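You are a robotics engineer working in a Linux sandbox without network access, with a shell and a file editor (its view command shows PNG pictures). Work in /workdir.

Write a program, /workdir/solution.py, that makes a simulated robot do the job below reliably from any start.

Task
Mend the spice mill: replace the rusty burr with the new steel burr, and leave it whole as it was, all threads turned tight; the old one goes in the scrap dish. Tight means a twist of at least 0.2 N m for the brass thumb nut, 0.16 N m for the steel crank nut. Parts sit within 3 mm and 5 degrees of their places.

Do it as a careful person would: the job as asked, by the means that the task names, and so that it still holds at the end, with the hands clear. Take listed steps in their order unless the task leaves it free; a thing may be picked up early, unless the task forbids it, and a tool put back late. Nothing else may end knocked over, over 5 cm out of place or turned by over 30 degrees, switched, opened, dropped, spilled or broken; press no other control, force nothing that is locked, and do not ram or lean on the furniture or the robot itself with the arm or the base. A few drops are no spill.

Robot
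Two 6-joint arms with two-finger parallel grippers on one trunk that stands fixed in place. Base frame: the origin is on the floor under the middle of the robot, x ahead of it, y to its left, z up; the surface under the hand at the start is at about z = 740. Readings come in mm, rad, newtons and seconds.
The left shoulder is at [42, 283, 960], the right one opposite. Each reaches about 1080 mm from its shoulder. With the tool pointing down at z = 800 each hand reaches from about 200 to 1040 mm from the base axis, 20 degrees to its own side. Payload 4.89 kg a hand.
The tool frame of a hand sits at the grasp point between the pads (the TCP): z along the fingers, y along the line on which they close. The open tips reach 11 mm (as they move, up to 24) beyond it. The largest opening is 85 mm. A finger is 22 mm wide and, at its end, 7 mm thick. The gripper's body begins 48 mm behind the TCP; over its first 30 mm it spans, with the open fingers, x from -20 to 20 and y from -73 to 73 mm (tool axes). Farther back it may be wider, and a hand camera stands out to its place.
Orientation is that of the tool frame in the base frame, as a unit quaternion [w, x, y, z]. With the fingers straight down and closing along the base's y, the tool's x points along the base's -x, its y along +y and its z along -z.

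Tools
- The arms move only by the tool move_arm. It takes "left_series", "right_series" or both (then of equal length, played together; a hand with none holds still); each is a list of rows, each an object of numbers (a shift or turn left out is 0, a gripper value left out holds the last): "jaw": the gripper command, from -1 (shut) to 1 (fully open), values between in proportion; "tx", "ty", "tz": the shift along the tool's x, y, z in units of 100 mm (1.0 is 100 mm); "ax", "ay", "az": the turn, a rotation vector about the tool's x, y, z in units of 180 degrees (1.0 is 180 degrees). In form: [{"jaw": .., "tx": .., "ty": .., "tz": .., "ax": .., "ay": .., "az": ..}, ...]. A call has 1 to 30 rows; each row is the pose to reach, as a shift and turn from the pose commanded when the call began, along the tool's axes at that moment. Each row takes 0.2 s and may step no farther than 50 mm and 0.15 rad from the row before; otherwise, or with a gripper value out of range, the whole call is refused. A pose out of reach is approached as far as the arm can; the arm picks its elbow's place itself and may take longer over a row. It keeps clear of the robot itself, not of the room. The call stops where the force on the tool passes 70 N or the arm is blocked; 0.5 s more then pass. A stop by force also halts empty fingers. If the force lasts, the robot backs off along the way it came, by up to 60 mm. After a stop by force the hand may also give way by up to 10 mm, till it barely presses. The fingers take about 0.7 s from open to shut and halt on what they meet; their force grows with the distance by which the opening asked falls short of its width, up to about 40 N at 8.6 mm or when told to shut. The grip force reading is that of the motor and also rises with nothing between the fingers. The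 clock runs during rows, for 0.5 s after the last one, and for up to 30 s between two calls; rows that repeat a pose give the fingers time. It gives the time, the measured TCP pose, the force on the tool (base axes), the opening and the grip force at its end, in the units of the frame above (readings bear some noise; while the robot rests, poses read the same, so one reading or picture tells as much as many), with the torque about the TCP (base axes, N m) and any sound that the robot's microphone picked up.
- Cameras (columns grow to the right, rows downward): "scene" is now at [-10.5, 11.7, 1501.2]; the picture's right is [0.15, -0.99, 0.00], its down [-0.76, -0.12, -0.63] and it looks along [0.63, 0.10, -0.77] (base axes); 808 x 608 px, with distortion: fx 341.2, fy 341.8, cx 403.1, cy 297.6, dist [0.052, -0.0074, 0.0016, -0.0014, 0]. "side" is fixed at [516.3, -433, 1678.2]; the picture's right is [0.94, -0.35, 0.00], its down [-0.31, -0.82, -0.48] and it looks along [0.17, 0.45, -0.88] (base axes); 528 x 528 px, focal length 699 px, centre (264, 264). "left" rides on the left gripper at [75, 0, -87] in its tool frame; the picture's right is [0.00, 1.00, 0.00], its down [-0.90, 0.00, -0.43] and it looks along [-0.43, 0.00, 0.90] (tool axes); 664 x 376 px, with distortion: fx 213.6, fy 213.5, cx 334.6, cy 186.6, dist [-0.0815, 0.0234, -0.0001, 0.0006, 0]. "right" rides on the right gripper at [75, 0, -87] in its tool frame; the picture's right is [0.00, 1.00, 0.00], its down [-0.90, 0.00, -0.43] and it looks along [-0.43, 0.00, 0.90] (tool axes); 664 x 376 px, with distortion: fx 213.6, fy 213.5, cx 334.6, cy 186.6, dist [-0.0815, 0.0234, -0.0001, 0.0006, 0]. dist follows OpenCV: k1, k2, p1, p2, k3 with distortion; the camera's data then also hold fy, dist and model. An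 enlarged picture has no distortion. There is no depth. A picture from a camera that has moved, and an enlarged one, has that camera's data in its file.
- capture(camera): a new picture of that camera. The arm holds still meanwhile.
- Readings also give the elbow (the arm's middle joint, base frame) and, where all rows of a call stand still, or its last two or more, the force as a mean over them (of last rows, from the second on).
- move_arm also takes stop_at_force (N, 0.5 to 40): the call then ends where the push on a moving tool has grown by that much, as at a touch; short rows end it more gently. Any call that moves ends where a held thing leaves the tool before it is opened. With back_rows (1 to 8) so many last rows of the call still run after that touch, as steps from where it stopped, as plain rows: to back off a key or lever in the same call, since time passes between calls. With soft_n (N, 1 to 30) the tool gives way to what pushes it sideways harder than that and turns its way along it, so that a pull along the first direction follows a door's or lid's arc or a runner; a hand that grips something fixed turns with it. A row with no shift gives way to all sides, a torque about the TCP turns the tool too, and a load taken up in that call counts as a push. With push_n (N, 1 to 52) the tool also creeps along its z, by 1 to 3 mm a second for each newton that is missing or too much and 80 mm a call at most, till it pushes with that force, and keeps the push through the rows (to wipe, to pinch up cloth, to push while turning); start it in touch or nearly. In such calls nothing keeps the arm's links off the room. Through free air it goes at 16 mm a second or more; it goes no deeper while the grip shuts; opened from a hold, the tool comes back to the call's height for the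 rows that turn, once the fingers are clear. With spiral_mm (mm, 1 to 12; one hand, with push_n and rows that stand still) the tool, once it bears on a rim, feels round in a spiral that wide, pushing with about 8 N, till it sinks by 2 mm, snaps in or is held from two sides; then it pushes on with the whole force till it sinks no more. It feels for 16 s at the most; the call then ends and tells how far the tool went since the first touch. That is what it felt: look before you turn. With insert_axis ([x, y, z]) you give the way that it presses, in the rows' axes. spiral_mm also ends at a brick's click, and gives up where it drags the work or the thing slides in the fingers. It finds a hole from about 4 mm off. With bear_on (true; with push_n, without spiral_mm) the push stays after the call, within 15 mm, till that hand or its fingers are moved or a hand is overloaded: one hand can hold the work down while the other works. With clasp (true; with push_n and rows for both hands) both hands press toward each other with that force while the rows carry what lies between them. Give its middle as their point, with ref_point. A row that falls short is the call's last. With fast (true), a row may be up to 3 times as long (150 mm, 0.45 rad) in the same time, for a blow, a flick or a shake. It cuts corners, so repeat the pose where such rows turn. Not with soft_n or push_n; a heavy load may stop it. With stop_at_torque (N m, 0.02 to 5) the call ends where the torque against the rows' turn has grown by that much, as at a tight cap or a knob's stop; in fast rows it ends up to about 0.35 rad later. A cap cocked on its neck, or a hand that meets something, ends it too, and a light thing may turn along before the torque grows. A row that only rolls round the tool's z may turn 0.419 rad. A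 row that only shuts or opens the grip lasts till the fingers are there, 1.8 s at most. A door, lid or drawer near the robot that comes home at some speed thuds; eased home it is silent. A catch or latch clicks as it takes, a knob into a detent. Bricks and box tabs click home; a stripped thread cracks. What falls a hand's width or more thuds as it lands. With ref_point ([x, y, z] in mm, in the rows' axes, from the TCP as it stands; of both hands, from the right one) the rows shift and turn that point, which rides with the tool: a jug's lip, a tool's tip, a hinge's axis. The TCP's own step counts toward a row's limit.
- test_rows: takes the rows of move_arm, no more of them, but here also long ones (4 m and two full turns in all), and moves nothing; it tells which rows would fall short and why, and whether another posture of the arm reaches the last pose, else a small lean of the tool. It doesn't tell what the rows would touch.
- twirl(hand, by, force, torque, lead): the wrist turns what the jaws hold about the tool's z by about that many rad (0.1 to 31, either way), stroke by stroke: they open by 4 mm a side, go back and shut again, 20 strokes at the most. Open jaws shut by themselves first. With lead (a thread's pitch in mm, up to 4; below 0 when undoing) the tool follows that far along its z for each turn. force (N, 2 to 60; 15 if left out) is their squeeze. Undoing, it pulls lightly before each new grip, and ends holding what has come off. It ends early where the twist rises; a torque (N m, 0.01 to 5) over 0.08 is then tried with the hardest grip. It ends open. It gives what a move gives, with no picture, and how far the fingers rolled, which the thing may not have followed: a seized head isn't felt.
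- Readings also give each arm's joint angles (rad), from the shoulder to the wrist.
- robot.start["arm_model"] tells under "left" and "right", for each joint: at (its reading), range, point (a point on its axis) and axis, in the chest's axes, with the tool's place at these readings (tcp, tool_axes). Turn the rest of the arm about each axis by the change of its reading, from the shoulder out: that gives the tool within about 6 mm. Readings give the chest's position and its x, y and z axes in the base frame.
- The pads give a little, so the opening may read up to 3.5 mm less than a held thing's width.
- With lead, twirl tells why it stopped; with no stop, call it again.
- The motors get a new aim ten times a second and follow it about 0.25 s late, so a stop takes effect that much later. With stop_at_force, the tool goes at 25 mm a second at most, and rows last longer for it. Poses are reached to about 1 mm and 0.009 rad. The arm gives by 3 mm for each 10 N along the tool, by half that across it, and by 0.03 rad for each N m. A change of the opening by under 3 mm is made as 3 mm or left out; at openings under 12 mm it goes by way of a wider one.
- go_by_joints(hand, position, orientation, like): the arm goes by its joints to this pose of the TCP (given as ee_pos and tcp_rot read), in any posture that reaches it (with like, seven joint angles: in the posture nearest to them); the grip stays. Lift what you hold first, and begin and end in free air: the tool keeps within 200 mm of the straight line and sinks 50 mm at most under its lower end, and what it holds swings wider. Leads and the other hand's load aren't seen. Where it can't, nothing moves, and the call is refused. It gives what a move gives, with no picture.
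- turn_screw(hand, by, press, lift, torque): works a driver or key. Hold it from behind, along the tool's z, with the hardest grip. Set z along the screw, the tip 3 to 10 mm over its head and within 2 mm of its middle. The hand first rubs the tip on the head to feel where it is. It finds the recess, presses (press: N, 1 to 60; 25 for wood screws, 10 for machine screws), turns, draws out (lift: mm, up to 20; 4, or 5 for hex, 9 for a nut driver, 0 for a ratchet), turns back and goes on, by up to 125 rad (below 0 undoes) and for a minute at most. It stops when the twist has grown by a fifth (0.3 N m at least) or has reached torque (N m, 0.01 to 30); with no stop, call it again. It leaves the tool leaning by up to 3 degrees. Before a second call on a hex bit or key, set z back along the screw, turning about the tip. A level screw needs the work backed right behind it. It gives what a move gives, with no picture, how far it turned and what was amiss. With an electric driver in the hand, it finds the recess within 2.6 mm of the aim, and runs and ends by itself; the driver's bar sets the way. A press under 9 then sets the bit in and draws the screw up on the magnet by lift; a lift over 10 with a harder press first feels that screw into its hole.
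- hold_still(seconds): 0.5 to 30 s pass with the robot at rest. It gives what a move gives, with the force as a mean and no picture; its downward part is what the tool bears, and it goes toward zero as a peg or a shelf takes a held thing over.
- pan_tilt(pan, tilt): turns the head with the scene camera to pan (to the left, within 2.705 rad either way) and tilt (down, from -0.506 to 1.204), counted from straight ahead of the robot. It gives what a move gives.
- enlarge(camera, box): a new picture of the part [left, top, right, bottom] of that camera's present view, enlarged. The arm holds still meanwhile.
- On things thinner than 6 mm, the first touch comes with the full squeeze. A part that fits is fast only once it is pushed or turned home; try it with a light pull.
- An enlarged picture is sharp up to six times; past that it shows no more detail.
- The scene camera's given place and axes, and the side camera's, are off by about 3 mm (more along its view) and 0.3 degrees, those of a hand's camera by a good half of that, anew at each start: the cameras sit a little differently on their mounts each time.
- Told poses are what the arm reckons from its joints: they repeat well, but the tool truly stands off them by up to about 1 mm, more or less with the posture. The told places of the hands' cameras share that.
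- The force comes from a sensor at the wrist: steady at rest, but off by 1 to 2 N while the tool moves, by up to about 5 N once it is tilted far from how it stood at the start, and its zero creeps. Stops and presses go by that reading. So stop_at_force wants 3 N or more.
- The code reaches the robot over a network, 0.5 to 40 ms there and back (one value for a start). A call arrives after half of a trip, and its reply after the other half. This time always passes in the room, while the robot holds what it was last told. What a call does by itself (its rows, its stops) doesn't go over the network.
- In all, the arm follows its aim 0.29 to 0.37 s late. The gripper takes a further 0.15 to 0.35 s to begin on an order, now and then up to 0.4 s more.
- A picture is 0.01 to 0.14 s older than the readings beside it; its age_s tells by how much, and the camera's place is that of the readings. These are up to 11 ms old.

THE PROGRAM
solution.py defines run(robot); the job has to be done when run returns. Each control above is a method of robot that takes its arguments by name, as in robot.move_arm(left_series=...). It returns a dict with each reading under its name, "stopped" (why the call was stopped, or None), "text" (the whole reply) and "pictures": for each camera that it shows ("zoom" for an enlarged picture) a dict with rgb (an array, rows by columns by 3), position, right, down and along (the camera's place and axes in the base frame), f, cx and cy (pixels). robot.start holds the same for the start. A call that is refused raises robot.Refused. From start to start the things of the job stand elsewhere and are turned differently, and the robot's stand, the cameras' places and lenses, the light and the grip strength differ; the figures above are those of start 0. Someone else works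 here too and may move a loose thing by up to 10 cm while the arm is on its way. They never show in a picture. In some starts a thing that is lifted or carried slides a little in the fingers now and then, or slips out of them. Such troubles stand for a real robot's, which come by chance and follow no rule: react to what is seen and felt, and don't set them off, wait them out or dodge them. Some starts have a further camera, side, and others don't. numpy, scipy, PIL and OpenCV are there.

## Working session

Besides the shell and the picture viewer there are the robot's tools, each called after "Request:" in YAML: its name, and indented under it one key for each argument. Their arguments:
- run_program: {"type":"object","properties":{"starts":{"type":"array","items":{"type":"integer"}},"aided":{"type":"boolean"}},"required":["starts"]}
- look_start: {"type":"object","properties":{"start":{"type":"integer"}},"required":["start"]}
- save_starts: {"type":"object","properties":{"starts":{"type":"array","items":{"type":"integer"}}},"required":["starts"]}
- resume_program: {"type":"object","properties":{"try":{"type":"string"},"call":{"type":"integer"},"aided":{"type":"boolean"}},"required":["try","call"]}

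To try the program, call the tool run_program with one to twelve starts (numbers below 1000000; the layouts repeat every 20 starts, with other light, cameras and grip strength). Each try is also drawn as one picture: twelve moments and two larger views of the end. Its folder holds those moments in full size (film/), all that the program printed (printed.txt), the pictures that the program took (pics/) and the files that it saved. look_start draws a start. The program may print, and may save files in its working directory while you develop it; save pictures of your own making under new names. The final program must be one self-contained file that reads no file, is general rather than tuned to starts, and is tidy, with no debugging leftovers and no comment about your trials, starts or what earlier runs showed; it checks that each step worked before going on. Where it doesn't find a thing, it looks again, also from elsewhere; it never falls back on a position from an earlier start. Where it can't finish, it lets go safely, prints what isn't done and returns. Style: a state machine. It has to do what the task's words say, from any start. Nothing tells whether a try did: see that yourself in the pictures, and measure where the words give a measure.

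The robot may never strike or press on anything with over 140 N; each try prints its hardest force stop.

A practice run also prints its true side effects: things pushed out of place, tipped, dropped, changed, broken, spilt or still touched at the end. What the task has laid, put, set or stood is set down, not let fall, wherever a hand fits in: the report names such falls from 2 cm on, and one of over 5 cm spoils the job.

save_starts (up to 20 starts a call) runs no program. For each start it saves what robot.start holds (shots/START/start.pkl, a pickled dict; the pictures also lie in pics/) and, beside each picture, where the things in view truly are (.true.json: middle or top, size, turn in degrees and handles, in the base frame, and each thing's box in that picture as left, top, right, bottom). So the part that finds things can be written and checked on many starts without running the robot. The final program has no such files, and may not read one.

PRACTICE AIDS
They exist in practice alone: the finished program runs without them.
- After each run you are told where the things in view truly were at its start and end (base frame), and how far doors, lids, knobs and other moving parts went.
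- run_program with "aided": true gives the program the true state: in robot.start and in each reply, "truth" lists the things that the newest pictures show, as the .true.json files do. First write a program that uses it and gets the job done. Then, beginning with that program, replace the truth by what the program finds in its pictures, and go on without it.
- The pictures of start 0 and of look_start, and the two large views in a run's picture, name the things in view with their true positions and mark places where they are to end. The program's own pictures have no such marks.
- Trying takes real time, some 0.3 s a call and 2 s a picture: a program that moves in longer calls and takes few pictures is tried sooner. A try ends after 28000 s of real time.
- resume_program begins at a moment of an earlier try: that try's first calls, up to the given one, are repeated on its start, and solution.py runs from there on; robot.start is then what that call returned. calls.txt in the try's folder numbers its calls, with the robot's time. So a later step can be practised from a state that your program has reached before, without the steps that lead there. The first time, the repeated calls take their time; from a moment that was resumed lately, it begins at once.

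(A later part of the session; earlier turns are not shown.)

```bash
cd /workdir && cat > dev/seg.sh <<'E'
#!/bin/bash
# seg.sh RUN FROMCALL TOCALL
awk -v a=$2 -v b=$3 '{ if (match($0,/#[0-9]+/)) n=substr($0,RSTART+1,RLENGTH-1)+0; if (n>=a && n<=b) print }' /workdir/runs/$1/debug.txt | grep -v "rows 15 \|NEXT_STEP" | sed 's/the force on the tool changed.*/F/; s/(left hand)//; s/(right hand)//; s/stop_at_for/saf/' | cut -c1-${4:-200}
E
chmod +x dev/seg.sh; dev/seg.sh 017_start5 138 192; dev/seg.sh 017_start6 275 300; for s in 1 5 6 7; do echo S$s; grep "held" runs/017_start$s/debug.txt | cut -c9-120; done
```

```text
== APPROACH rusty burr #139 357s cpu 83
   grasp left DISH (531.8 48.1 908.0 y-21.4 t0.0) w 19 rest tilt 0 place lean 0
   fit MILL (532.3 48.5 740.0 y68.9 t0.0) sup 0.81 d [0.54 0.41 0.  ] dyaw 0.1 pics [141]
   #143 365s l rows 7 {'saf': 6} (532.5 48.2 907.4 y-21.3 t0.2) w 0.07 F [-0.4  0.   0.3] Tz -0.01 op 34.3 
== PICK rusty burr #143 365s cpu 84
   #144 366s l rows 1  (532.6 48.2 907.4 y-21.3 t0.2) w 0.07 F [-0.3 -0.4  0.4] Tz -0.01 op 18.7 
   #145 367s l rows 1 {'saf': 8} (532.6 48.3 911.9 y-21.3 t0.2) w 0.07 F [ 0.3 -0.1 -2. ] Tz -0.02 op 18.7 
   #146 369s l rows 7  (532.1 48.5 1014.7 y-21.3 t0.2) w 0.07 F [-0.5  0.  -0.3] Tz -0.01 op 0.0 row 7 : the held thing left the tool; the commanded p
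rusty burr: it slipped out of the fingers
== RECOVER rusty burr #146 369s cpu 84
   #147 370s l rows 1  (532.1 48.5 1014.8 y-21.3 t0.2) w 0.07 F [-0.2  0.  -0.2] Tz -0.02 op 27.9 
== LOCATE rusty burr #148 372s cpu 84
   fit MILL (531.9 48.2 740.0 y68.8 t0.0) sup 0.76 d [-0.41 -0.28  0.  ] dyaw -0.0 pics [150, 152, 154]
   fit BURR (532.6 48.2 843.0 y-21.4 t0.8) sup 0.61 d [-0.3  -0.98  1.02] dyaw 1.1 pics [150, 152, 154]
   fit BURR (531.3 49.6 843.6 y-22.7 t0.8) sup 0.61 d [-1.62  0.39 -4.44] dyaw -0.2 pics [150, 152, 154]
   fit BURR (531.3 49.7 843.0 y-22.6 t0.8) sup 0.62 d [-1.62  0.48  0.99] dyaw 14.9 pics [150, 152, 154]
   fit BURR (524.2 43.7 844.3 y19.3 t2.6) sup 0.22 d [0.29 3.49 2.33] dyaw -3.2 pics [150, 152, 154]
   fit BURR (523.8 43.4 845.7 y18.4 t2.4) sup 0.21 d [-0.15  3.17 -2.32] dyaw -4.1 pics [150, 152, 154]
   fit BURR (524.7 42.1 852.9 y20.3 t2.2) sup 0.20 d [ 0.76  1.89 -1.1 ] dyaw -2.2 pics [150, 152, 154]
   is_part rusty burr (531.3 49.7 843.0 y-22.6 t0.8) 0.62 [-0.31 -0.38 -0.23] False
   search BURR 4s ['(520.9 36.0 845.9 y-111.4 t12.9) 0.51', '(516.2 55.4 845.2 y158.6 t13.0) 0.50', '(522.1 31.5 846.8 y-108.7 t15.2) 0.47'] pics [150, 152, 154]
   fit BURR (523.1 38.1 843.8 y-112.0 t10.3) sup 0.50 d [ 2.17  2.13 -2.16] dyaw -0.6 pics [156, 158, 160]
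   search BURR 1s ['(523.7 29.9 845.9 y-112.7 t15.4) 0.49', '(511.6 52.6 845.1 y160.4 t16.1) 0.42', '(517.1 30.6 846.5 y-125.3 t17.3) 0.40'] pics [156, 158, 160]
   is_part rusty burr (523.1 38.1 843.8 y-112.0 t10.3) 0.50 [-0.67 -0.73 -0.54] True
== APPROACH rusty burr #160 390s cpu 92
   grasp left DISH (530.4 47.3 908.7 y-22.4 t10.3) w 19 rest tilt 0 place lean 0
   fit BURR (522.3 39.6 843.8 y-116.1 t10.3) sup 0.54 d [-0.74  1.53 -0.  ] dyaw -4.1 pics [162]
   #164 397s l rows 7 {'saf': 6} (530.3 48.1 908.7 y-26.6 t10.1) w -0.09 F [0.3 0.  0.1] Tz 0.00 op 34.3 
== PICK rusty burr #164 397s cpu 92
   #165 399s l rows 1  (531.6 50.7 909.5 y-26.5 t8.9) w -0.08 F [2.5 6.7 1.9] Tz -0.03 op 21.1 
   #166 400s l rows 1 {'saf': 8} (531.1 49.4 910.2 y-26.5 t8.3) w -0.08 F [-0.4  3.2  0.2] Tz -0.02 op 21.1 row 1 : F
rusty burr: something holds it down
== RECOVER rusty burr #168 402s cpu 92
   #169 403s l rows 1  (531.1 50.1 910.2 y-26.5 t10.2) w -0.09 F [ 0.  -0.3  0.6] Tz -0.01 op 28.4 
== LOCATE rusty burr #171 406s cpu 92
   fit MILL (531.2 46.6 740.0 y68.6 t0.0) sup 0.76 d [-0.73 -1.62  0.  ] dyaw -0.2 pics [173, 175, 177]
   fit BURR (530.1 45.4 842.9 y-18.2 t1.1) sup 0.61 d [0.9  0.81 0.94] dyaw 4.3 pics [173, 175, 177]
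   fit BURR (530.4 45.7 841.7 y-17.7 t0.5) sup 0.60 d [ 1.23  1.12 -0.31] dyaw -10.2 pics [173, 175, 177]
   fit BURR (529.6 45.2 845.1 y-21.7 t1.4) sup 0.53 d [ 0.45  0.67 -2.92] dyaw 0.8 pics [173, 175, 177]
   fit BURR (537.5 53.3 843.7 y38.9 t0.3) sup 0.27 d [-0.63 -0.25  1.69] dyaw 1.4 pics [173, 175, 177]
   fit BURR (537.7 53.3 844.9 y36.3 t0.2) sup 0.28 d [-0.52 -0.23 -3.06] dyaw -1.2 pics [173, 175, 177]
   fit BURR (537.6 53.3 843.7 y39.6 t0.4) sup 0.27 d [-0.62 -0.24  1.68] dyaw 17.1 pics [173, 175, 177]
   is_part rusty burr (530.1 45.4 842.9 y-18.2 t1.1) 0.61 [-0.81 -0.91 -0.84] True
== APPROACH rusty burr #177 414s cpu 94
   grasp left DISH (531.2 46.6 908.0 y-21.5 t0.0) w 19 rest tilt 0 place lean 0
   fit MILL (531.5 46.7 740.0 y68.7 t0.0) sup 0.80 d [0.32 0.14 0.  ] dyaw 0.1 pics [180]
   #182 422s l rows 7 {'saf': 6} (530.9 46.7 907.7 y-21.3 t0.0) w 0.08 F [-0.7  0.5  0.4] Tz 0.01 op 34.3 
== PICK rusty burr #182 422s cpu 94
   #183 423s l rows 1  (530.9 46.7 907.7 y-21.3 t0.0) w 0.08 F [-0.4  0.   0.4] Tz 0.01 op 18.7 
   #184 424s l rows 1 {'saf': 8} (530.9 46.7 912.0 y-21.3 t0.0) w 0.08 F [-0.4 -0.2 -1.9] Tz -0.01 op 18.7 
== SET_DOWN rusty burr #185 426s cpu 94
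   held rusty burr d [0.61 0.04 0.33] turn [ 0.07  0.35 -0.09] sup 0.70 pic 188 
   fit DISH (652.4 -166.6 740.0 y54.7 t0.0) sup 0.77 d [ 3.78  3.42 -0.  ] dyaw -1.5 pics [188]
   #189 434s l rows 12 {'saf': 4.0} (647.7 -170.0 809.8 y-45.0 t0.2) w -0.16 F [-0.1 -0.6 -1.1] Tz 0.00 op 18.7 row 12 : F
   #190 435s l rows 1  (647.8 -170.0 809.9 y-45.0 t0.2) w -0.16 F [-0.2 -0.5  1.1] Tz -0.01 op 31.2 
   fit BURR (648.0 -169.4 744.0 y-131.6 t0.0) sup 0.77 d [0.59 0.41 0.  ] dyaw 3.4 pics [192]
== APPROACH steel burr #192 436s cpu 95
   grasp left MILL (685.3 272.9 808.1 y-37.4 t16.9) w 19 rest tilt 0 place lean 0
   fit BURR (690.7 291.7 745.0 y51.3 t16.9) sup 0.84 d [0.16 0.3  0.  ] dyaw 0.5 pics [194]
   #275 627s l rows 1  (449.9 -24.8 869.2 y45.4 t0.2) w 1.41 F [-0.1  1.6  0.6] Tz -0.01 op 34.9 
== APPROACH brass thumb nut #276 628s cpu 105
   grasp left MILL (489.2 257.8 765.0 y-11.3 t0.0) w 26 rest tilt 0 place lean 0
   fit BRASS_NUT (488.5 258.6 740.0 y123.7 t0.0) sup 0.67 d [-0.64  0.83  0.  ] dyaw -0.0 pics [279]
   #281 636s l rows 8 {'saf': 6} (488.5 258.6 765.0 y-11.4 t0.0) w -0.13 F [0.1 1.1 1.2] Tz 0.00 op 40.8 
== PICK brass thumb nut #281 636s cpu 105
   #282 638s l rows 1  (488.5 258.6 764.9 y-11.4 t0.0) w -0.13 F [-0.2  1.   1.3] Tz 0.01 op 25.2 
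   #283 639s l rows 1 {'saf': 8} (488.6 258.7 770.1 y-11.4 t0.0) w -0.13 F [ 0.9  1.2 -0.8] Tz -0.01 op 25.2 
== FIT_IN brass thumb nut #284 640s cpu 105
   held brass thumb nut d [-6.33  0.36 -3.85] turn [  0.34 -43.71   0.71] sup 0.61 pic 286 SLID
   fit MILL (434.6 56.4 740.0 y11.1 t0.0) sup 0.60 d [ 0.57 -0.49  0.  ] dyaw 0.0 pics [286]
   fit MILL (434.6 56.4 740.0 y11.1 t0.0) sup 0.60 d [-0.01  0.01  0.  ] dyaw -0.0 pics [286]
   fit MILL (434.6 56.4 740.0 y11.1 t0.0) sup 0.60 d [-0. -0.  0.] dyaw -0.0 pics [286]
== FIT_IN brass thumb nut #286 643s cpu 106
brass thumb nut: it can't be brought to its seat in this grasp
== RECOVER brass thumb nut #286 643s cpu 106
== SET_DOWN brass thumb nut #287 645s cpu 106
   held brass thumb nut d [ 0.34 -0.32  1.16] turn [-0.03  0.17 -0.64] sup 0.64 pic 290 
   #291 654s l rows 12 {'saf': 4.0} (458.1 -159.2 764.9 y-99.9 t43.7) w -0.64 F [-0.4  0.7  2. ] Tz 0.01 op 25.2 row 11 : F
   #292 656s l rows 1  (457.3 -159.1 764.8 y-99.9 t43.7) w -0.64 F [0.3 0.6 1.6] Tz 0.06 op 38.1 
   fit BRASS_NUT (461.4 -147.8 740.0 y34.2 t0.0) sup 0.31 d [ 0.88  0.65 -0.  ] dyaw -0.0 pics [294]
== LOCATE brass thumb nut #294 657s cpu 107
   search BRASS_NUT 2s ['(460.8 -139.7 740.3 y-0.2 t2.4) 0.73', '(460.5 -139.5 742.8 y-1.5 t2.4) 0.72', '(449.7 -132.1 752.6 y146.6 t89.4) 0.46'] pics [296, 298, 300]
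   fit BRASS_NUT (462.4 -137.8 739.6 y39.1 t5.6) sup 0.68 d [ 1.6   1.86 -0.7 ] dyaw 39.3 pics [303, 305, 307]
   search BRASS_NUT 1s ['(462.3 -137.4 739.2 y-11.5 t6.3) 0.67', '(456.5 -143.9 750.5 y-131.9 t88.0) 0.40', '(454.0 -130.3 751.2 y134.9 t88.4) 0.39'] pics [303, 305, 307]
   is_part brass thumb nut (462.4 -137.8 739.6 y39.1 t5.6) 0.68 [-0.08 -0.09 -0.61] True
S1
steel crank nut d [-0.01 -0.01 -1.48] turn [-0. -0. -0.] sup 0.64 pic 50 
crank d [ 0.83  1.05 -0.51] turn [ 0.08 -3.34 -0.11] sup 0.79 pic 64 
brass thumb nut d [0.   0.02 0.06] turn [0. 0. 0.] sup 0.68 pic 92 
brass thumb nut d [ 0.    0.01 -0.06] turn [0. 0. 0.] sup 0.63 pic 121 
hopper d [-0.72  0.99  0.14] turn [ 0.08  0.22 -0.19] sup 0.75 pic 137 
rusty burr d [0.14 0.06 1.09] turn [ 0.03  0.02 -0.09] sup 0.60 pic 163 
steel burr d [ 0.31  0.3  -0.69] turn [ 0.18  0.32 -0.03] sup 0.64 pic 178 
hopper d [0.92 1.14 0.01] turn [0.05 0.21 0.09] sup 0.77 pic 193 
brass thumb nut d [-0.01  0.06 -0.19] turn [0.02 0.   0.  ] sup 0.45 pic 208 
brass thumb nut d [-0.    0.04  0.47] turn [0.01 0.   0.  ] sup 0.52 pic 211 
477s l rows 3 {'push_n': 6, 'spiral_mm': 4} (534.7 -73.5 875.7 y-40.4 t0.4) w -0.10 F [-0.5 -0.3  1.1] Tz 0.01 o
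brass thumb nut d [-4.33  0.39  1.31] turn [ 0.04 -7.66  0.11] sup 0.53 pic 246 SLID
brass thumb nut d [-0.01  0.03  0.47] turn [0.01 0.   0.  ] sup 0.57 pic 248 
brass thumb nut d [-0.01  0.02  0.11] turn [ 0.01 -0.    0.  ] sup 0.61 pic 251 
580s l rows 3 {'push_n': 6, 'spiral_mm': 4} (567.8 86.4 877.0 y-17.9 t7.1) w 0.05 F [ 0.  -0.5  1.3] Tz 0.02 op 
crank d [ 0.5   1.02 -1.06] turn [ 0.1   0.46 -0.59] sup 0.80 pic 286 
steel crank nut d [ 1.33  0.62 -1.11] turn [ 0.07  6.08 -0.16] sup 0.63 pic 301 SLID
steel crank nut d [ 0.    0.05 -0.02] turn [ 0.01 -0.01 -0.  ] sup 0.55 pic 303 
steel crank nut d [-0.    0.07 -0.21] turn [ 0.02 -0.01 -0.  ] sup 0.68 pic 306 
703s l rows 3 {'push_n': 6, 'spiral_mm': 4} (549.3 7.7 951.7 y-11.6 t6.2) w 0.30 F [-0.9  0.   0.4] Tz 0.03 op 2
S5
steel crank nut d [-0.   -0.03 -1.54] turn [-0.  0. -0.] sup 0.57 pic 50 
crank d [-0.82  0.15  0.03] turn [-0.    2.2   0.21] sup 0.82 pic 64 
brass thumb nut d [0.   0.02 1.23] turn [ 0. -0. -0.] sup 0.56 pic 92 
brass thumb nut d [0.   0.01 0.83] turn [ 0.01 -0.   -0.  ] sup 0.58 pic 120 
hopper d [0.66 1.03 3.45] turn [ 0.08 -0.28 -3.6 ] sup 0.76 pic 135 
369s l rows 7  (532.1 48.5 1014.7 y-21.3 t0.2) w 0.07 F [-0.5  0.  -0.3] Tz -0.01 op 0.0 row 7 (left hand): the 
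rusty burr d [0.61 0.04 0.33] turn [ 0.07  0.35 -0.09] sup 0.70 pic 188 
steel burr d [ 0.78 -0.19  0.67] turn [-0.06  1.1  -0.01] sup 0.78 pic 201 
hopper d [ 0.1  -0.76 -0.13] turn [-0.03 -0.15 -0.16] sup 0.70 pic 216 
hopper d [ 0.21 -0.31  0.  ] turn [0.11 0.08 0.18] sup 0.73 pic 219 
486s l rows 3 {'push_n': 6, 'spiral_mm': 4} (529.2 47.5 911.4 y68.9 t0.6) w 1.65 F [ 1.9  0.3 -1.7] Tz 0.01 op 2
brass thumb nut d [ 0.02 -0.01  1.06] turn [ 0.   -0.01  0.  ] sup 0.62 pic 234 
brass thumb nut d [0.01 0.05 0.65] turn [ 0.01 -0.01 -0.  ] sup 0.60 pic 270 
brass thumb nut d [ 0.01  0.03 -0.2 ] turn [ 0.01 -0.01 -0.  ] sup 0.65 pic 273 
607s l rows 3 {'push_n': 6, 'spiral_mm': 4} (454.5 76.1 876.0 y-43.5 t0.1) w -0.30 F [0.1 0.1 1.7] Tz 0.04 op 25
crank d [ 0.75  0.91 -0.  ] turn [0.08 0.8  0.25] sup 0.80 pic 308 
steel crank nut d [-0.01  0.03 -0.28] turn [ 0.    0.01 -0.  ] sup 0.69 pic 323 
steel crank nut d [-0.01  0.01  0.53] turn [ 0.  0. -0.] sup 0.68 pic 326 
735s l rows 3 {'push_n': 6, 'spiral_mm': 4} (530.5 47.3 952.7 y-36.0 t1.0) w -0.18 F [ 2.7 -4.  -1.5] Tz 0.01 op
S6
steel crank nut d [-0.    0.02 -0.14] turn [ 0. -0. -0.] sup 0.62 pic 51 
crank d [0.32 1.18 0.37] turn [ 0.08 -1.16  0.1 ] sup 0.80 pic 65 
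brass thumb nut d [-0.01 -0.02 -0.07] turn [-0.01  0.01 -0.  ] sup 0.63 pic 107 
brass thumb nut d [-3.08  0.2   0.26] turn [ 0.03 -9.46  0.08] sup 0.63 pic 137 SLID
brass thumb nut d [-0.    0.05  1.34] turn [ 0.01 -0.    0.  ] sup 0.56 pic 139 
hopper d [1.31 0.76 0.38] turn [ 0.17  0.04 -0.02] sup 0.75 pic 153 
rusty burr d [0.29 0.34 0.67] turn [ 0.22  0.29 -0.08] sup 0.69 pic 167 
steel burr d [-0.41 -0.05 -1.44] turn [-0.    0.48 -0.34] sup 0.76 pic 182 
steel burr d [ 0.28  0.03 -0.73] turn [0.01 0.35 0.64] sup 0.62 pic 208 
steel burr d [0.2  0.13 1.18] turn [ 0.14  0.47 -0.07] sup 0.82 pic 221 
hopper d [-0.26  1.18 -0.12] turn [-0.06  0.09  0.09] sup 0.75 pic 236 
brass thumb nut d [0.   0.01 1.74] turn [-0.   -0.01 -0.  ] sup 0.58 pic 251 
brass thumb nut d [-6.33  0.36 -3.85] turn [  0.34 -43.71   0.71] sup 0.61 pic 286 SLID
brass thumb nut d [ 0.34 -0.32  1.16] turn [-0.03  0.17 -0.64] sup 0.64 pic 290 
brass thumb nut d [-1.64  0.23 -2.25] turn [  0.1  -23.1    0.36] sup 0.59 pic 318 SLID
brass thumb nut d [ 0.96 -0.17  1.22] turn [-0.02 -0.17 -0.26] sup 0.59 pic 321 
brass thumb nut d [ 0.01  0.04 -0.63] turn [ 0.01 -0.01 -0.  ] sup 0.52 pic 348 
brass thumb nut d [-4.64  0.56  4.1 ] turn [ 0.06 -7.91  0.17] sup 0.65 pic 361 SLID
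brass thumb nut d [-0.02  0.02 -1.21] turn [ 0. -0.  0.] sup 0.60 pic 363 
brass thumb nut d [-0.01  0.05  0.25] turn [ 0.01 -0.    0.  ] sup 0.54 pic 366 
765s l rows 3 {'push_n': 6, 'spiral_mm': 4} (420.4 136.0 877.5 y-11.5 t7.1) w 0.16 F [0.3 1.3 1.5] Tz 0.02 op 25
crank d [ 1.26  0.91 -0.57] turn [ 0.05  1.31 -0.23] sup 0.78 pic 400 
crank d [ 0.59  0.34 -0.95] turn [ 0.03 -0.14 -0.2 ] sup 0.77 pic 403 
869s l rows 3 {'push_n': 6, 'spiral_mm': 4} (434.3 55.7 933.3 y10.9 t1.1) w 0.71 F [0.6 1.  1.6] Tz 0.00 op 30.8
steel crank nut d [ 0.    0.02 -0.16] turn [ 0.01 -0.    0.  ] sup 0.62 pic 418 
S7
steel crank nut d [-0.6   0.5   1.12] turn [ 0.06  1.39 -0.04] sup 0.64 pic 50 
crank d [-1.02 -0.02  0.99] turn [-0.   -2.18 -0.46] sup 0.76 pic 64 
brass thumb nut d [0.   0.05 0.5 ] turn [ 0.01 -0.   -0.  ] sup 0.58 pic 92 
brass thumb nut d [-0.    0.03  0.82] turn [ 0.01 -0.   -0.  ] sup 0.46 pic 122 
hopper d [0.04 0.47 0.16] turn [ 0.02  0.04 -0.12] sup 0.67 pic 136 
rusty burr d [-0.1  -0.05  0.65] turn [-0.07  0.39  0.03] sup 0.64 pic 150 
steel burr d [ 0.43 -0.11  1.53] turn [-0.03  0.89  0.04] sup 0.71 pic 163 
hopper d [0.71 0.08 0.01] turn [0.06 0.07 0.21] sup 0.70 pic 190 
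brass thumb nut d [-1.51 -0.21  1.99] turn [-0.03  2.15  0.02] sup 0.60 pic 206 
brass thumb nut d [0.01 0.03 0.14] turn [ 0.   -0.01 -0.  ] sup 0.53 pic 241 
brass thumb nut d [-0.    0.02 -0.11] turn [ 0.01 -0.   -0.  ] sup 0.57 pic 244 
574s l rows 3 {'push_n': 6, 'spiral_mm': 4} (499.2 194.8 876.3 y-10.8 t0.1) w 0.01 F [ 0.  -0.2  0.5] Tz 0.02 op
crank d [ 0.36 -0.06 -0.56] turn [-0.01  0.56 -0.02] sup 0.75 pic 279 
crank d [ 0.37  0.14 -0.31] turn [0.01 0.07 0.19] sup 0.67 pic 282 
676s l rows 3 {'push_n': 6, 'spiral_mm': 4} (474.6 116.6 933.1 y-18.9 t0.3) w 0.04 F [-0.5  0.6  0.6] Tz 0.02 op
steel crank nut d [-0.01 -0.03  0.1 ] turn [-0.01  0.01 -0.  ] sup 0.63 pic 297 
```

```bash
cd /workdir && wc -l dev/parts/*.py && cat dev/parts/10_geometry.py dev/parts/20_models.py
```

```text
  235 dev/parts/10_geometry.py
   73 dev/parts/20_models.py
  276 dev/parts/30_vision.py
  197 dev/parts/40_arm.py
  257 dev/parts/50_world.py
  280 dev/parts/55_workplace.py
  470 dev/parts/60_job.py
 1788 total
"""Mends the spice mill: takes it apart, swaps the rusty burr for the steel one and builds it up again.

Things are found by fitting the edges of simple solid models to pictures. Poses are 4 x 4 matrices,
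in millimetres and radians.
"""

import math
from contextlib import suppress
from dataclasses import dataclass
from enum import Enum, auto
from functools import cached_property
from itertools import islice, product

import cv2
import numpy as np
from scipy import ndimage
from scipy.spatial.transform import Rotation

TABLE_Z = 740.0
UP = np.array([0.0, 0.0, 1.0])


# ---------------------------------------------------------------- poses

def pose(x=0.0, y=0.0, z=0.0, yaw=0.0, pitch=0.0, roll=0.0):
    """A 4 x 4 pose that rolls about x, pitches about y, yaws about z and shifts."""
    result = np.eye(4)
    result[:3, :3] = Rotation.from_euler("ZYX", [yaw, pitch, roll]).as_matrix()
    result[:3, 3] = x, y, z
    return result


def twist(shift, turn):
    """The pose with this shift and this rotation vector."""
    result = pose(*shift)
    result[:3, :3] = Rotation.from_rotvec(turn).as_matrix()
    return result


def rotation(frame):
    """The same turn without the shift."""
    return twist(np.zeros(3), turn_of(frame))


def raised(frame, height):
    return pose(z=height) @ frame


def turn_of(frame):
    return Rotation.from_matrix(frame[:3, :3]).as_rotvec()


def inverse(frame):
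    return np.linalg.inv(frame)


def carry(frame, points):
    return np.asarray(points) @ frame[:3, :3].T + frame[:3, 3]


def yaw_of(frame):
    return math.atan2(frame[1, 0], frame[0, 0])


def tilt_of(frame):
    return math.acos(np.clip(frame[2, 2], -1, 1))


def apart(first, second):
    """Level distance between two poses."""
    return float(np.linalg.norm(first[:2, 3] - second[:2, 3]))


def wrap(angle, period=math.tau):
    return (angle + period / 2) % period - period / 2


def unit(vectors):
    return vectors / np.maximum(np.linalg.norm(vectors, axis=-1, keepdims=True), 1e-9)


def limited(vector, length):
    return vector * min(1.0, length / max(np.linalg.norm(vector), 1e-9))


def spread(length, step, least=1):
    """Evenly spaced fractions of a length, about one for each step."""
    count = max(least, round(length / step))
    return (np.arange(count) + 0.5) / count


def line(start, end, step):
    """Points along a straight edge, each with the edge's direction."""
    way = np.subtract(end, start)
    points = start + spread(np.linalg.norm(way), step)[:, None] * way
    return np.hstack([points, np.broadcast_to(unit(way), points.shape)])


# ---------------------------------------------------------------- solids

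class Solid:
    """A piece of a model. Its weight tells how far its edges can be trusted in a picture."""

    @cached_property
    def points(self):
        """Points all over its edges."""
        return np.vstack([self.edges(1e4 * UP, 7.0), self.edges(np.array([1e4, 0, 0]), 21.0)])[:, :3]


class Block(Solid):
    """A box, given by its spans or half widths."""

    def __init__(self, x, y, z, weight=1.0):
        spans = [(-span, span) if np.isscalar(span) else span for span in (x, y, z)]
        self.low, self.high = np.array(spans, float).T
        self.weight = weight

    def edges(self, eye, step):
        corners = np.array([np.where(side, self.high, self.low) for side in np.ndindex(2, 2, 2)])
        return np.vstack([line(corners[k], corners[k | bit], step)
                          for k in range(8) for bit in (1, 2, 4) if not k & bit])

    def hides(self, points, rays):
        rays = np.where(np.abs(rays) < 1e-9, 1e-9, rays)
        near, far = (self.low + 0.2 - points) / rays, (self.high - 0.2 - points) / rays
        solid = (self.high - self.low).min() > 0.4
        return solid & (np.maximum(near, far).min(1) > np.maximum(np.minimum(near, far).max(1), 0))

    def distance(self, points):
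        outside = np.maximum(self.low - points, points - self.high)
        return np.linalg.norm(np.maximum(outside, 0), axis=1) + np.minimum(outside.max(1), 0)


class Lathe(Solid):
    """A closed profile of (radius, height) corners, turned about z."""

    def __init__(self, *profile, weight=1.0):
        self.start = np.array(profile, float)
        self.way = np.roll(self.start, -1, axis=0) - self.start
        self.normal = unit(self.way[:, ::-1] * [1, -1])
        self.level = (self.normal * self.start).sum(1)
        self.weight = weight

    def edges(self, eye, step):
        found = [np.empty((0, 6))]
        off_axis, bearing = math.hypot(eye[0], eye[1]), math.atan2(eye[1], eye[0])
        for (r, z), (dr, dz), (nr, nz), level in zip(self.start, self.way, self.normal, self.level):
            if r > 0:
                angle = math.tau * spread(math.tau * r, step, least=8)
                c, s = np.cos(angle), np.sin(angle)
                found.append(np.column_stack([r * c, r * s, 0 * c + z, -s, c, 0 * c]))
            if r + dr + r > 0 and abs(level - nz * eye[2]) < abs(nr) * off_axis:
                half = math.acos((level - nz * eye[2]) / (nr * off_axis))
                for angle in (bearing - half, bearing + half):
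                    out = np.array([math.cos(angle), math.sin(angle), 0])
                    found.append(line(r * out + z * UP, (r + dr) * out + (z + dz) * UP, step))
        return np.vstack(found)

    def hides(self, points, rays):
        (x, y, z), (dx, dy, dz) = points.T[..., None], rays.T[..., None]
        nr, nz = self.normal.T
        rest = self.level - nz * z
        a = nr ** 2 * (dx * dx + dy * dy) - (nz * dz) ** 2
        b = nr ** 2 * (x * dx + y * dy) + rest * nz * dz
        square = b * b - a * (nr ** 2 * (x * x + y * y) - rest ** 2)
        root = np.sqrt(np.maximum(square, 0))
        t = (np.stack([root, -root]) - b) / np.where(np.abs(a) < 1e-9, 1e-9, a)
        dr = np.hypot(x + t * dx, y + t * dy) - self.start[:, 0]
        dh = z + t * dz - self.start[:, 1]
        along = (dr * self.way[:, 0] + dh * self.way[:, 1]) / (self.way ** 2).sum(1)
        on_face = (np.abs(dr * nr + dh * nz) < 1e-3) & (along >= 0) & (along <= 1)
        return (on_face & (t > 0.5)).any((0, 2))

    def distance(self, points):
        offset = np.column_stack([np.hypot(points[:, 0], points[:, 1]), points[:, 2]])[:, None] - self.start
        along = np.clip((offset * self.way).sum(2) / (self.way ** 2).sum(1), 0, 1)
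        return np.linalg.norm(offset - along[..., None] * self.way, axis=2).min(1)


def ring(inner, outer, low, high, weight=1.0):
    return Lathe((inner, low), (outer, low), (outer, high), (inner, high), weight=weight)


def shape(*items):
    """A shape is a list of (solid, pose); a bare solid stands at the origin."""
    return [item if isinstance(item, tuple) else (item, np.eye(4)) for item in items]


def placed(solids, frame):
    return [(solid, frame @ own) for solid, own in solids]


def points_on(solids):
    return np.vstack([carry(own, solid.points) for solid, own in solids])


def lowest(solids):
    return points_on(solids)[:, 2].min()


def distance_to(solids, points):
    """How far each point is from the nearest solid."""
    gaps = [solid.distance((points - own[:3, 3]) @ own[:3, :3]) for solid, own in solids]
    return np.min(gaps, axis=0) if gaps else np.full(len(points), np.inf)


def gap(first, second, enough=30.0):
    """The least distance between two sets of placed solids, up to what is enough."""
    least = enough
    for solids, others in ((first, second), (second, first)):
        points = points_on(others)
        for solid, own in solids:
            local = (points - own[:3, 3]) @ own[:3, :3]
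            near = (local > solid.points.min(0) - enough) & (local < solid.points.max(0) + enough)
            least = solid.distance(local[near.all(1)]).min(initial=least)
    return least


def resting(solids, up=UP):
    """The pose of a shape that lies over the origin on a level top, with this direction of its own up."""
    axis = np.cross(up, UP) if abs(up[2]) < 0.999 else np.array([1.0, 0, 0])
    turned = twist(np.zeros(3), unit(axis) * math.acos(np.clip(unit(np.asarray(up))[2], -1, 1)))
    points = points_on(placed(solids, turned))
    middle = (points.min(0) + points.max(0)) / 2
    return pose(-middle[0], -middle[1], -points[:, 2].min()) @ turned


def hidden(solids, points, eye):
    """Which points can't be seen from the eye."""
    result = np.zeros(len(points), bool)
    rays = unit(eye - points)
    for solid, own in solids:
        rest = ~result
        result[rest] = solid.hides((points[rest] - own[:3, 3]) @ own[:3, :3], rays[rest] @ own[:3, :3])
    return result


# ---------------------------------------------------------------- the things of the job
# Millimetres, with z up from each thing's foot. The mill's studs and the hopper's tabs lie along y.

STUD_Y = 82.3
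PLATE_TOP, STUD_TOP, SPINDLE_TOP = 102.0, 117.0, 193.0
CASE = pose(yaw=math.pi / 4)

MILL = shape(
    (Block(72.3, 72.3, (2, 9), 0.2), CASE),
    (Block(65.0, 65.0, (9, 93), 0.0), CASE),
    (Block(74.9, 74.9, (93, 100), 0.5), CASE),
    ring(20.9, 26.6, 102, 108.9),
    Lathe((0, 102), (4, 102), (4, 192), (0, 193)),
    *[(Lathe((0, 102), (3, 102), (3, 116), (0, 117)), pose(y=y)) for y in (-STUD_Y, STUD_Y)])

BURR = shape(
    Lathe((4.6, 0), (18.5, 0), (11.2, 22), (4.6, 22), weight=0.4),
    Lathe((4.6, 22), (9.5, 22), (9.5, 66.6), (4.6, 66.6), weight=0.7),
    Block(6.35, 6.35, (66.6, 77), 1.5),
    ring(0, 4.6, 76.9, 77, 1.0))

HOPPER = shape(
    Lathe((27.5, 0), (30, 0), (30, 12), (43, 45.5), (41.1, 45.5), (27.5, 12)),
    ring(10.1, 15.1, 38, 63),
    *[(solid, pose(yaw=yaw)) for yaw in (0, math.pi) for solid in (
        Block(5, (14, 40), (38, 41.4), 0.5),
        Block(11, (28, 93), (0, 2.5)))],
    *[(ring(0, 3.8, 2.4, 2.5, 0.5), pose(y=y)) for y in (-STUD_Y, STUD_Y)])

CRANK = shape(
    ring(0, 15.7, 0, 11),
    Block(6.62, 6.62, (10.9, 11)),
    Block((14, 78), 6.9, (0, 3.8)),
    (Lathe((0, 4), (7.5, 4), (7.5, 12), (13, 21), (13, 32), (9, 36), (0, 36), weight=0.3), pose(x=78)))

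STEEL_NUT = shape(ring(4, 13.7, 4, 14), ring(4, 10, 0, 4, 0.5))
BRASS_NUT = shape(ring(3, 12.8, 0, 16))

DISH_FLOOR = 4.0
DISH = shape(
    Block(66, 46, (0, DISH_FLOOR), 0.0),
    *[(solid, pose(yaw=side * math.pi / 2)) for side, (half, out) in enumerate([(70, 50), (50, 70)] * 2)
      for solid in (Block(half - 12, (out, out + 0.01), (25, 25.01), 0.25),
                    Block(half - 14, (out - 2, out - 1.99), (1, 1.01), 0.12),
                    Block(half - 3, (out - 4, out - 2.5), (0, 24.5), 0.0))])

BOARD = shape(Block(55, 50, (0, 7.5)), ring(0, 3.5, 8, 20, 0.5))

LEAFLET = shape((Block(212, 0.5, (0, 303)), pose(y=-90, roll=-0.524)), Block(212, (-90, 100), (0, 1), 0.5))


# The hand, in the tool frame.

LENS = np.array([75.0, 0.0, -87.0])
HAND_BACK = shape(Block((38, 97), 24, (-112, -70)), *[ring(0, 45, z - 50, z) for z in (-80, -160, -240)])
WRIST_JOINT = Block(50, 50, 50)


def tip_reach(opening):
    """How far the finger tips stand beyond the TCP."""
    return float(np.interp(opening, [0, 30, 60, 85], [24.5, 23.5, 19, 11]))


def gripper(opening):
    """Fingers and palm at this opening."""
    tip, pad = tip_reach(opening), opening / 2
    finger = (Block(11, (pad, pad + 7), (tip - 38, tip)),
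              Block(13, (pad + 5, pad + 16), (tip - 46, tip - 11)),
              Block(19, (max(pad - 5, 0), pad + 30), (-78, tip - 38)))
    return shape(*[(solid, pose(yaw=yaw)) for yaw in (0, math.pi) for solid in finger],
                 Block(20, 45, (-78, -48)))
```

```bash
cd /workdir && cat dev/parts/30_vision.py
```

```text
# ---------------------------------------------------------------- seeing

class View:
    """A picture as a pinhole camera, with the strength and direction of its edges."""

    def __init__(self, picture, mount=None, screens=()):
        self.f = float(picture["f"])
        self.centre = np.array([picture["cx"], picture["cy"]], float)
        self.rgb = np.ascontiguousarray(picture["rgb"], np.uint8)
        if picture.get("dist") is not None:
            lens = np.array([[self.f, 0, picture["cx"]], [0, picture["fy"], picture["cy"]], [0, 0, 1]])
            pinhole = lens.copy()
            pinhole[1, 1] = self.f
            self.rgb = cv2.undistort(self.rgb, lens, np.array(picture["dist"], float), None, pinhole)
        self.told = np.eye(4)
        self.told[:3, :3] = Rotation.from_matrix(
            np.array([picture["right"], picture["down"], picture["along"]]).T).as_matrix()
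        self.told[:3, 3] = picture["position"]
        self.mount = np.eye(4) if mount is None else mount
        self.screens = list(screens)

        tone = cv2.GaussianBlur(np.log(self.rgb.astype(np.float32) + 25), (0, 0), 0.8)
        gx, gy = (cv2.Sobel(tone, cv2.CV_32F, *order, scale=1 / 8) for order in ((1, 0), (0, 1)))
        self.energy = np.dstack([(gx * gx - gy * gy).sum(2), (2 * gx * gy).sum(2)])
        self.grain = max(0.012, 2.5 * math.sqrt(np.median(np.linalg.norm(self.energy, axis=2))))
        self.blurred = {}

    @property
    def frame(self):
        return self.told @ self.mount

    @property
    def eye(self):
        return self.frame[:3, 3]

    def local(self, points):
        return carry(inverse(self.frame), points)

    def pixels(self, points):
        local = self.local(points)
        return local[..., :2] / np.maximum(local[..., 2:], 1) * self.f + self.centre

    def shows(self, pixels, margin=3):
        return ((pixels > margin) & (pixels < np.array(self.rgb.shape[1::-1]) - 1 - margin)).all(-1)

    def pixel_size(self, point):
        return max(self.local(point)[2], 30) / self.f

    def soft_edges(self, blur):
        """Edge directions as doubled angles, alike for weak and strong edges, and spread by so many pixels."""
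        blur = 1.3 ** round(math.log(max(blur, 0.7), 1.3))
        if blur not in self.blurred:
            strength = np.linalg.norm(self.energy, axis=2, keepdims=True)
            soft = cv2.GaussianBlur(self.energy / (strength + self.grain ** 2), (0, 0), blur)
            soft *= math.hypot(1, blur / 1.5)
            self.blurred[blur] = soft / np.maximum(np.linalg.norm(soft, axis=2, keepdims=True), 1)
        return self.blurred[blur]


def sample(image, pixels):
    """Reads an image at a two-dimensional array of pixels."""
    return cv2.remap(image, pixels.astype(np.float32), None, cv2.INTER_LINEAR)


def doubled(normals):
    return np.column_stack([normals[:, 0] ** 2 - normals[:, 1] ** 2, 2 * normals[:, 0] * normals[:, 1]])


def outline(solids, view, step):
    """The edges of placed solids that face the camera: points, normals in the picture, weights."""
    eye, found, weights = view.eye, [], []
    for solid, own in solids:
        if solid.weight > 0:
            edges = solid.edges(carry(inverse(own), eye), step)
            found.append(np.hstack([carry(own, edges[:, :3]), edges[:, 3:] @ own[:3, :3].T]))
            weights.append(np.full(len(edges), solid.weight))
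    edges, weights = np.vstack(found), np.concatenate(weights)
    seen = (view.local(edges[:, :3])[:, 2] > 20) & ~hidden(solids, edges[:, :3], eye)
    points, ways = edges[seen, :3], edges[seen, 3:]
    across = view.pixels(points + 0.1 * ways) - view.pixels(points)
    lengths = np.linalg.norm(np.cross(ways, unit(points - eye)), axis=1)
    return points, unit(across[:, ::-1] * [1, -1]), weights[seen] * lengths


def snap(view, points, normals, reach):
    """For each point: how far along its normal the likeliest edge lies, in pixels, and how clear it is."""
    offsets = np.arange(-math.ceil(reach) - 1, math.ceil(reach) + 2.0)
    energy = sample(view.energy, view.pixels(points)[:, None] + normals[:, None] * offsets[:, None])
    strength = np.sqrt(np.maximum((energy * doubled(normals)[:, None]).sum(2), 0))
    before, middle, after = strength[:, :-2], strength[:, 1:-1], strength[:, 2:]
    exact = offsets[1:-1] + 0.5 * (before - after) / np.minimum(before - 2 * middle + after, -1e-9)
    clear = ((middle >= before) & (middle >= after)) * middle ** 2 / (middle ** 2 + view.grain ** 2)
    best = (clear * np.exp(-(offsets[1:-1] / reach) ** 2)).argmax(1)
    rows = np.arange(len(points))
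    clear = clear[rows, best]
    return np.where(clear > 0, exact[rows, best], 0), clear


@dataclass
class Match:
    """A pose of a shape, and the share of its visible edges that the pictures bear out."""
    pose: np.ndarray
    support: float = 0.0


def best_of(matches):
    return max(matches, key=lambda match: match.support, default=Match(np.eye(4)))


# How far a pose may be off in x, y, z and in its turns about them.
ON_TABLE = (50, 50, 0.01, 0.0001, 0.0001, 1.0)
LOOSE = (50, 50, 3.0, 0.05, 0.05, 1.0)
ON_PEG = (0.15, 0.15, 4.0, 0.005, 0.005, 0.2)
SLID = (0.1, 0.1, 4.0, 0.002, 0.002, 0.002)
SWUNG = (1.5, 0.3, 4.0, 0.004, 0.03, 0.02)
MOUNT_PLAY = (2.0, 2.0, 2.0, 0.004, 0.004, 0.004)


def fit(solids, start, views, reach, play=ON_TABLE, others=(), axes=None, mount=None):
    """Refines a pose until the shape's edges lie on those of the pictures.

    reach is the error of the start in mm. play is the expected error of shift and turn, along the
    base's axes or the given ones. A mount that the views share is refined in place along with it.
    """
    axes = np.eye(3) if axes is None else axes
    stiffness = 1 / np.square([*play, *(MOUNT_PLAY if mount is not None else [1e-6] * 6)])
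    change, current = np.zeros(12), start
    if mount is not None:
        change[6:] = *mount[:3, 3], *turn_of(mount)
    rounds = [reach * 0.6 ** k for k in range(max(1, round(math.log(reach / 0.7, 1 / 0.6))))] + [0.7, 0.7]
    for width in rounds:
        slopes, errors, weights, slack = [], [], [], []
        whole = total = matched = 0.0
        for view in views:
            size = view.pixel_size(current[:3, 3])
            step = max(4 * size, 1.2, width)
            points, normals, weight = outline(placed(solids, current), view, step)
            inside = view.shows(view.pixels(points)) & ~hidden([*others, *view.screens], points, view.eye)
            whole += weight.sum()
            if inside.sum() < 4:
                continue
            points, normals, weight = points[inside], normals[inside], weight[inside]
            offset, clear = snap(view, points, normals, max(width / size, 2.0))
            local = view.local(points)
            across = np.column_stack([normals, -(normals * local[:, :2]).sum(1) / local[:, 2]])
            in_base = across @ view.frame[:3, :3].T
            slopes.append(np.hstack([in_base @ axes, np.cross(points - current[:3, 3], in_base) @ axes,
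                                     -across, -np.cross(local, across)]))
            errors.append(offset * local[:, 2] / view.f)
            noise = math.hypot(0.25, 0.6 * size)
            weights.append(weight * clear * 0.3 / noise ** 2)
            slack.append(np.full(len(points), max(noise, 0.4 * width)))
            total += weight.sum()
            matched += (weight * clear * np.exp(-0.5 * (errors[-1] / (1.5 * noise)) ** 2)).sum()
        if not slopes:
            return Match(start)
        slopes, errors, weights, slack = map(np.concatenate, (slopes, errors, weights, slack))
        move = np.zeros(12)
        for scale in (3, 2, 1, 1, 1):
            trust = weights / (1 + ((errors - slopes @ move) / (scale * slack)) ** 2)
            move = np.linalg.solve((slopes.T * trust) @ slopes + np.diag(stiffness),
                                   (slopes.T * trust) @ errors - stiffness * change)
        change += move
        current = twist(start[:3, 3] + axes @ change[:3], axes @ change[3:6])
        current[:3, :3] = current[:3, :3] @ start[:3, :3]
        if mount is not None:
            mount[:] = twist(change[6:9], change[9:])
    return Match(current, matched / max(total, 0.5 * whole))


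def agreement(solids, shifts, view, step):
    """How well the outline of placed solids follows the picture's edges, for each of these small shifts."""
    points, normals, weight = outline(solids, view, 2.5 * step)
    if len(points) < 4:
        return np.zeros(len(shifts))
    local = view.local(points).astype("f") + (shifts @ view.frame[:3, :3]).astype("f")[:, None]
    pixels = local[..., :2] * (view.f / np.maximum(local[..., 2:], 1)) + view.centre.astype("f")
    soft = sample(view.soft_edges(0.5 * step / view.pixel_size(points.mean(0))), pixels)
    return soft.reshape(len(shifts), -1) @ (doubled(normals) * weight[:, None]).ravel() / weight.sum()


def guesses(solids, rests, views, area, step, others=(), count=6):
    """The likeliest poses of a shape on a grid over the area (x from, x to, y from, y to), in any rest."""
    found = []
    tile = max(140, 24 * step)
    for low_x in np.arange(area[0], area[1], tile):
        for low_y in np.arange(area[2], area[3], tile):
            grid = np.mgrid[low_x:min(low_x + tile, area[1]):step, low_y:min(low_y + tile, area[3]):step]
            spots = np.column_stack([grid[0].ravel(), grid[1].ravel(), np.zeros(grid[0].size)])
            probes = spots + (min(rest[2, 3] for rest in rests) + 14) * UP
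            sights = [(view, view.shows(view.pixels(probes)) & ~hidden([*others, *view.screens], probes, view.eye))
                      for view in views]
            sights = [(view, seen) for view, seen in sights if seen.any()]
            if not sights:
                continue
            middle = spots.mean(0)
            for rest in rests:
                score = sum(seen * agreement(placed(solids, pose(*middle) @ rest), spots - middle, view, step)
                            for view, seen in sights) / np.sqrt(1 + sum(seen for _, seen in sights))
                for _ in range(2):
                    best = score.argmax()
                    found.append((score[best], pose(*spots[best]) @ rest))
                    score[np.linalg.norm(spots - spots[best], axis=1) < 4 * step] = 0
    chosen = []
    for score, guess in sorted(found, key=lambda item: -item[0]):
        if len(chosen) < count and score > 0 and sum(apart(guess, other) < 4 * step for other in chosen) < 3:
            chosen.append(guess)
    return chosen


def search(solids, rests, views, area, step, others=(), play=ON_TABLE, count=6):
    """The best matches of a shape within the area, the best first."""
    matches = [fit(solids, guess, views, 1.5 * step, play, others)
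               for guess in guesses(solids, rests, views, area, step, others, count)]
    return sorted(matches, key=lambda match: -match.support)


def around(frame, radius):
    return frame[0, 3] - radius, frame[0, 3] + radius, frame[1, 3] - radius, frame[1, 3] + radius


def yaws(rest, period, step):
    """A rest pose in all its turns on the table."""
    return [pose(yaw=yaw) @ rest for yaw in period * (spread(period, step) - 0.5)]


def colour_at(views, points, others=()):
    """The middle colour of these points as logarithms of red, green and blue, or None if none is in sight."""
    for view in views:
        pixels = view.pixels(points)
        seen = view.shows(pixels) & ~hidden([*others, *view.screens], points, view.eye)
        if seen.mean() > 0.4:
            return np.median(np.log(sample(view.rgb, pixels[None, seen])[0] + 10.0), axis=0)
    return None


class TableMap:
    """The table top as a grid: how far each cell is from the table's edge and from whatever lies on it."""

    CELL = 5.0

    def __init__(self, view, centre, solids):
        grid = np.mgrid[100:1300:self.CELL, -900:1100:self.CELL]
        self.cells = np.dstack([grid[0], grid[1], np.full(grid[0].shape, TABLE_Z)])
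        pixels = view.pixels(self.cells)
        colour = np.log(sample(cv2.GaussianBlur(view.rgb, (0, 0), 1.0), pixels) + 10.0)
        covered = hidden(solids, self.cells.reshape(-1, 3) + UP, view.eye).reshape(grid[0].shape)
        covered = ndimage.binary_dilation(covered, iterations=3)
        near = np.linalg.norm(self.cells - centre, axis=2) < 260
        self.wood = np.median(colour[near & ~covered & view.shows(pixels)], axis=0)
        offset = colour - self.wood
        wooden = (np.abs(offset[..., 0] - offset[..., 2]) < 0.2) & (np.abs(offset[..., 1]) < 0.4)
        patches, _ = ndimage.label(ndimage.binary_opening(wooden & ~covered, np.ones((15, 15))))
        top = np.isin(patches, patches[near & (patches > 0)]) | (near & covered)
        corners = cv2.boxPoints(cv2.minAreaRect(np.argwhere(top)[:, ::-1].astype("f")))
        on_table = cv2.fillConvexPoly(np.zeros(top.shape, np.uint8), np.round(corners).astype(np.int32), 1)
        self.to_edge = ndimage.distance_transform_edt(on_table) * self.CELL
        low, high = self.cells[on_table > 0].min(0), self.cells[on_table > 0].max(0)
        self.area = low[0], high[0], low[1], high[1]

        clutter = ndimage.binary_opening(~wooden & ~covered & (self.to_edge > 15), iterations=2)
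        self.to_clutter = ndimage.distance_transform_edt(~clutter) * self.CELL
        heaps = [self.cells[box] for box in ndimage.find_objects(ndimage.label(clutter)[0])]
        self.clutter = shape(*[Block((heap[0, 0, 0], heap[-1, 0, 0]), (heap[0, 0, 1], heap[0, -1, 1]),
                                     (TABLE_Z, TABLE_Z + 90)) for heap in heaps if min(heap.shape[:2]) > 12])

    def to_edge_at(self, points):
        """The least distance of these points from the table's edge."""
        index = (points[:, :2] - self.cells[0, 0, :2]) / self.CELL
        return ndimage.map_coordinates(self.to_edge, index.T, order=0).min()

    def avoid(self, point):
        """Notes that something lies at this point."""
        self.to_clutter = np.minimum(self.to_clutter, np.linalg.norm((self.cells - point)[..., :2], axis=2) - 50)
```

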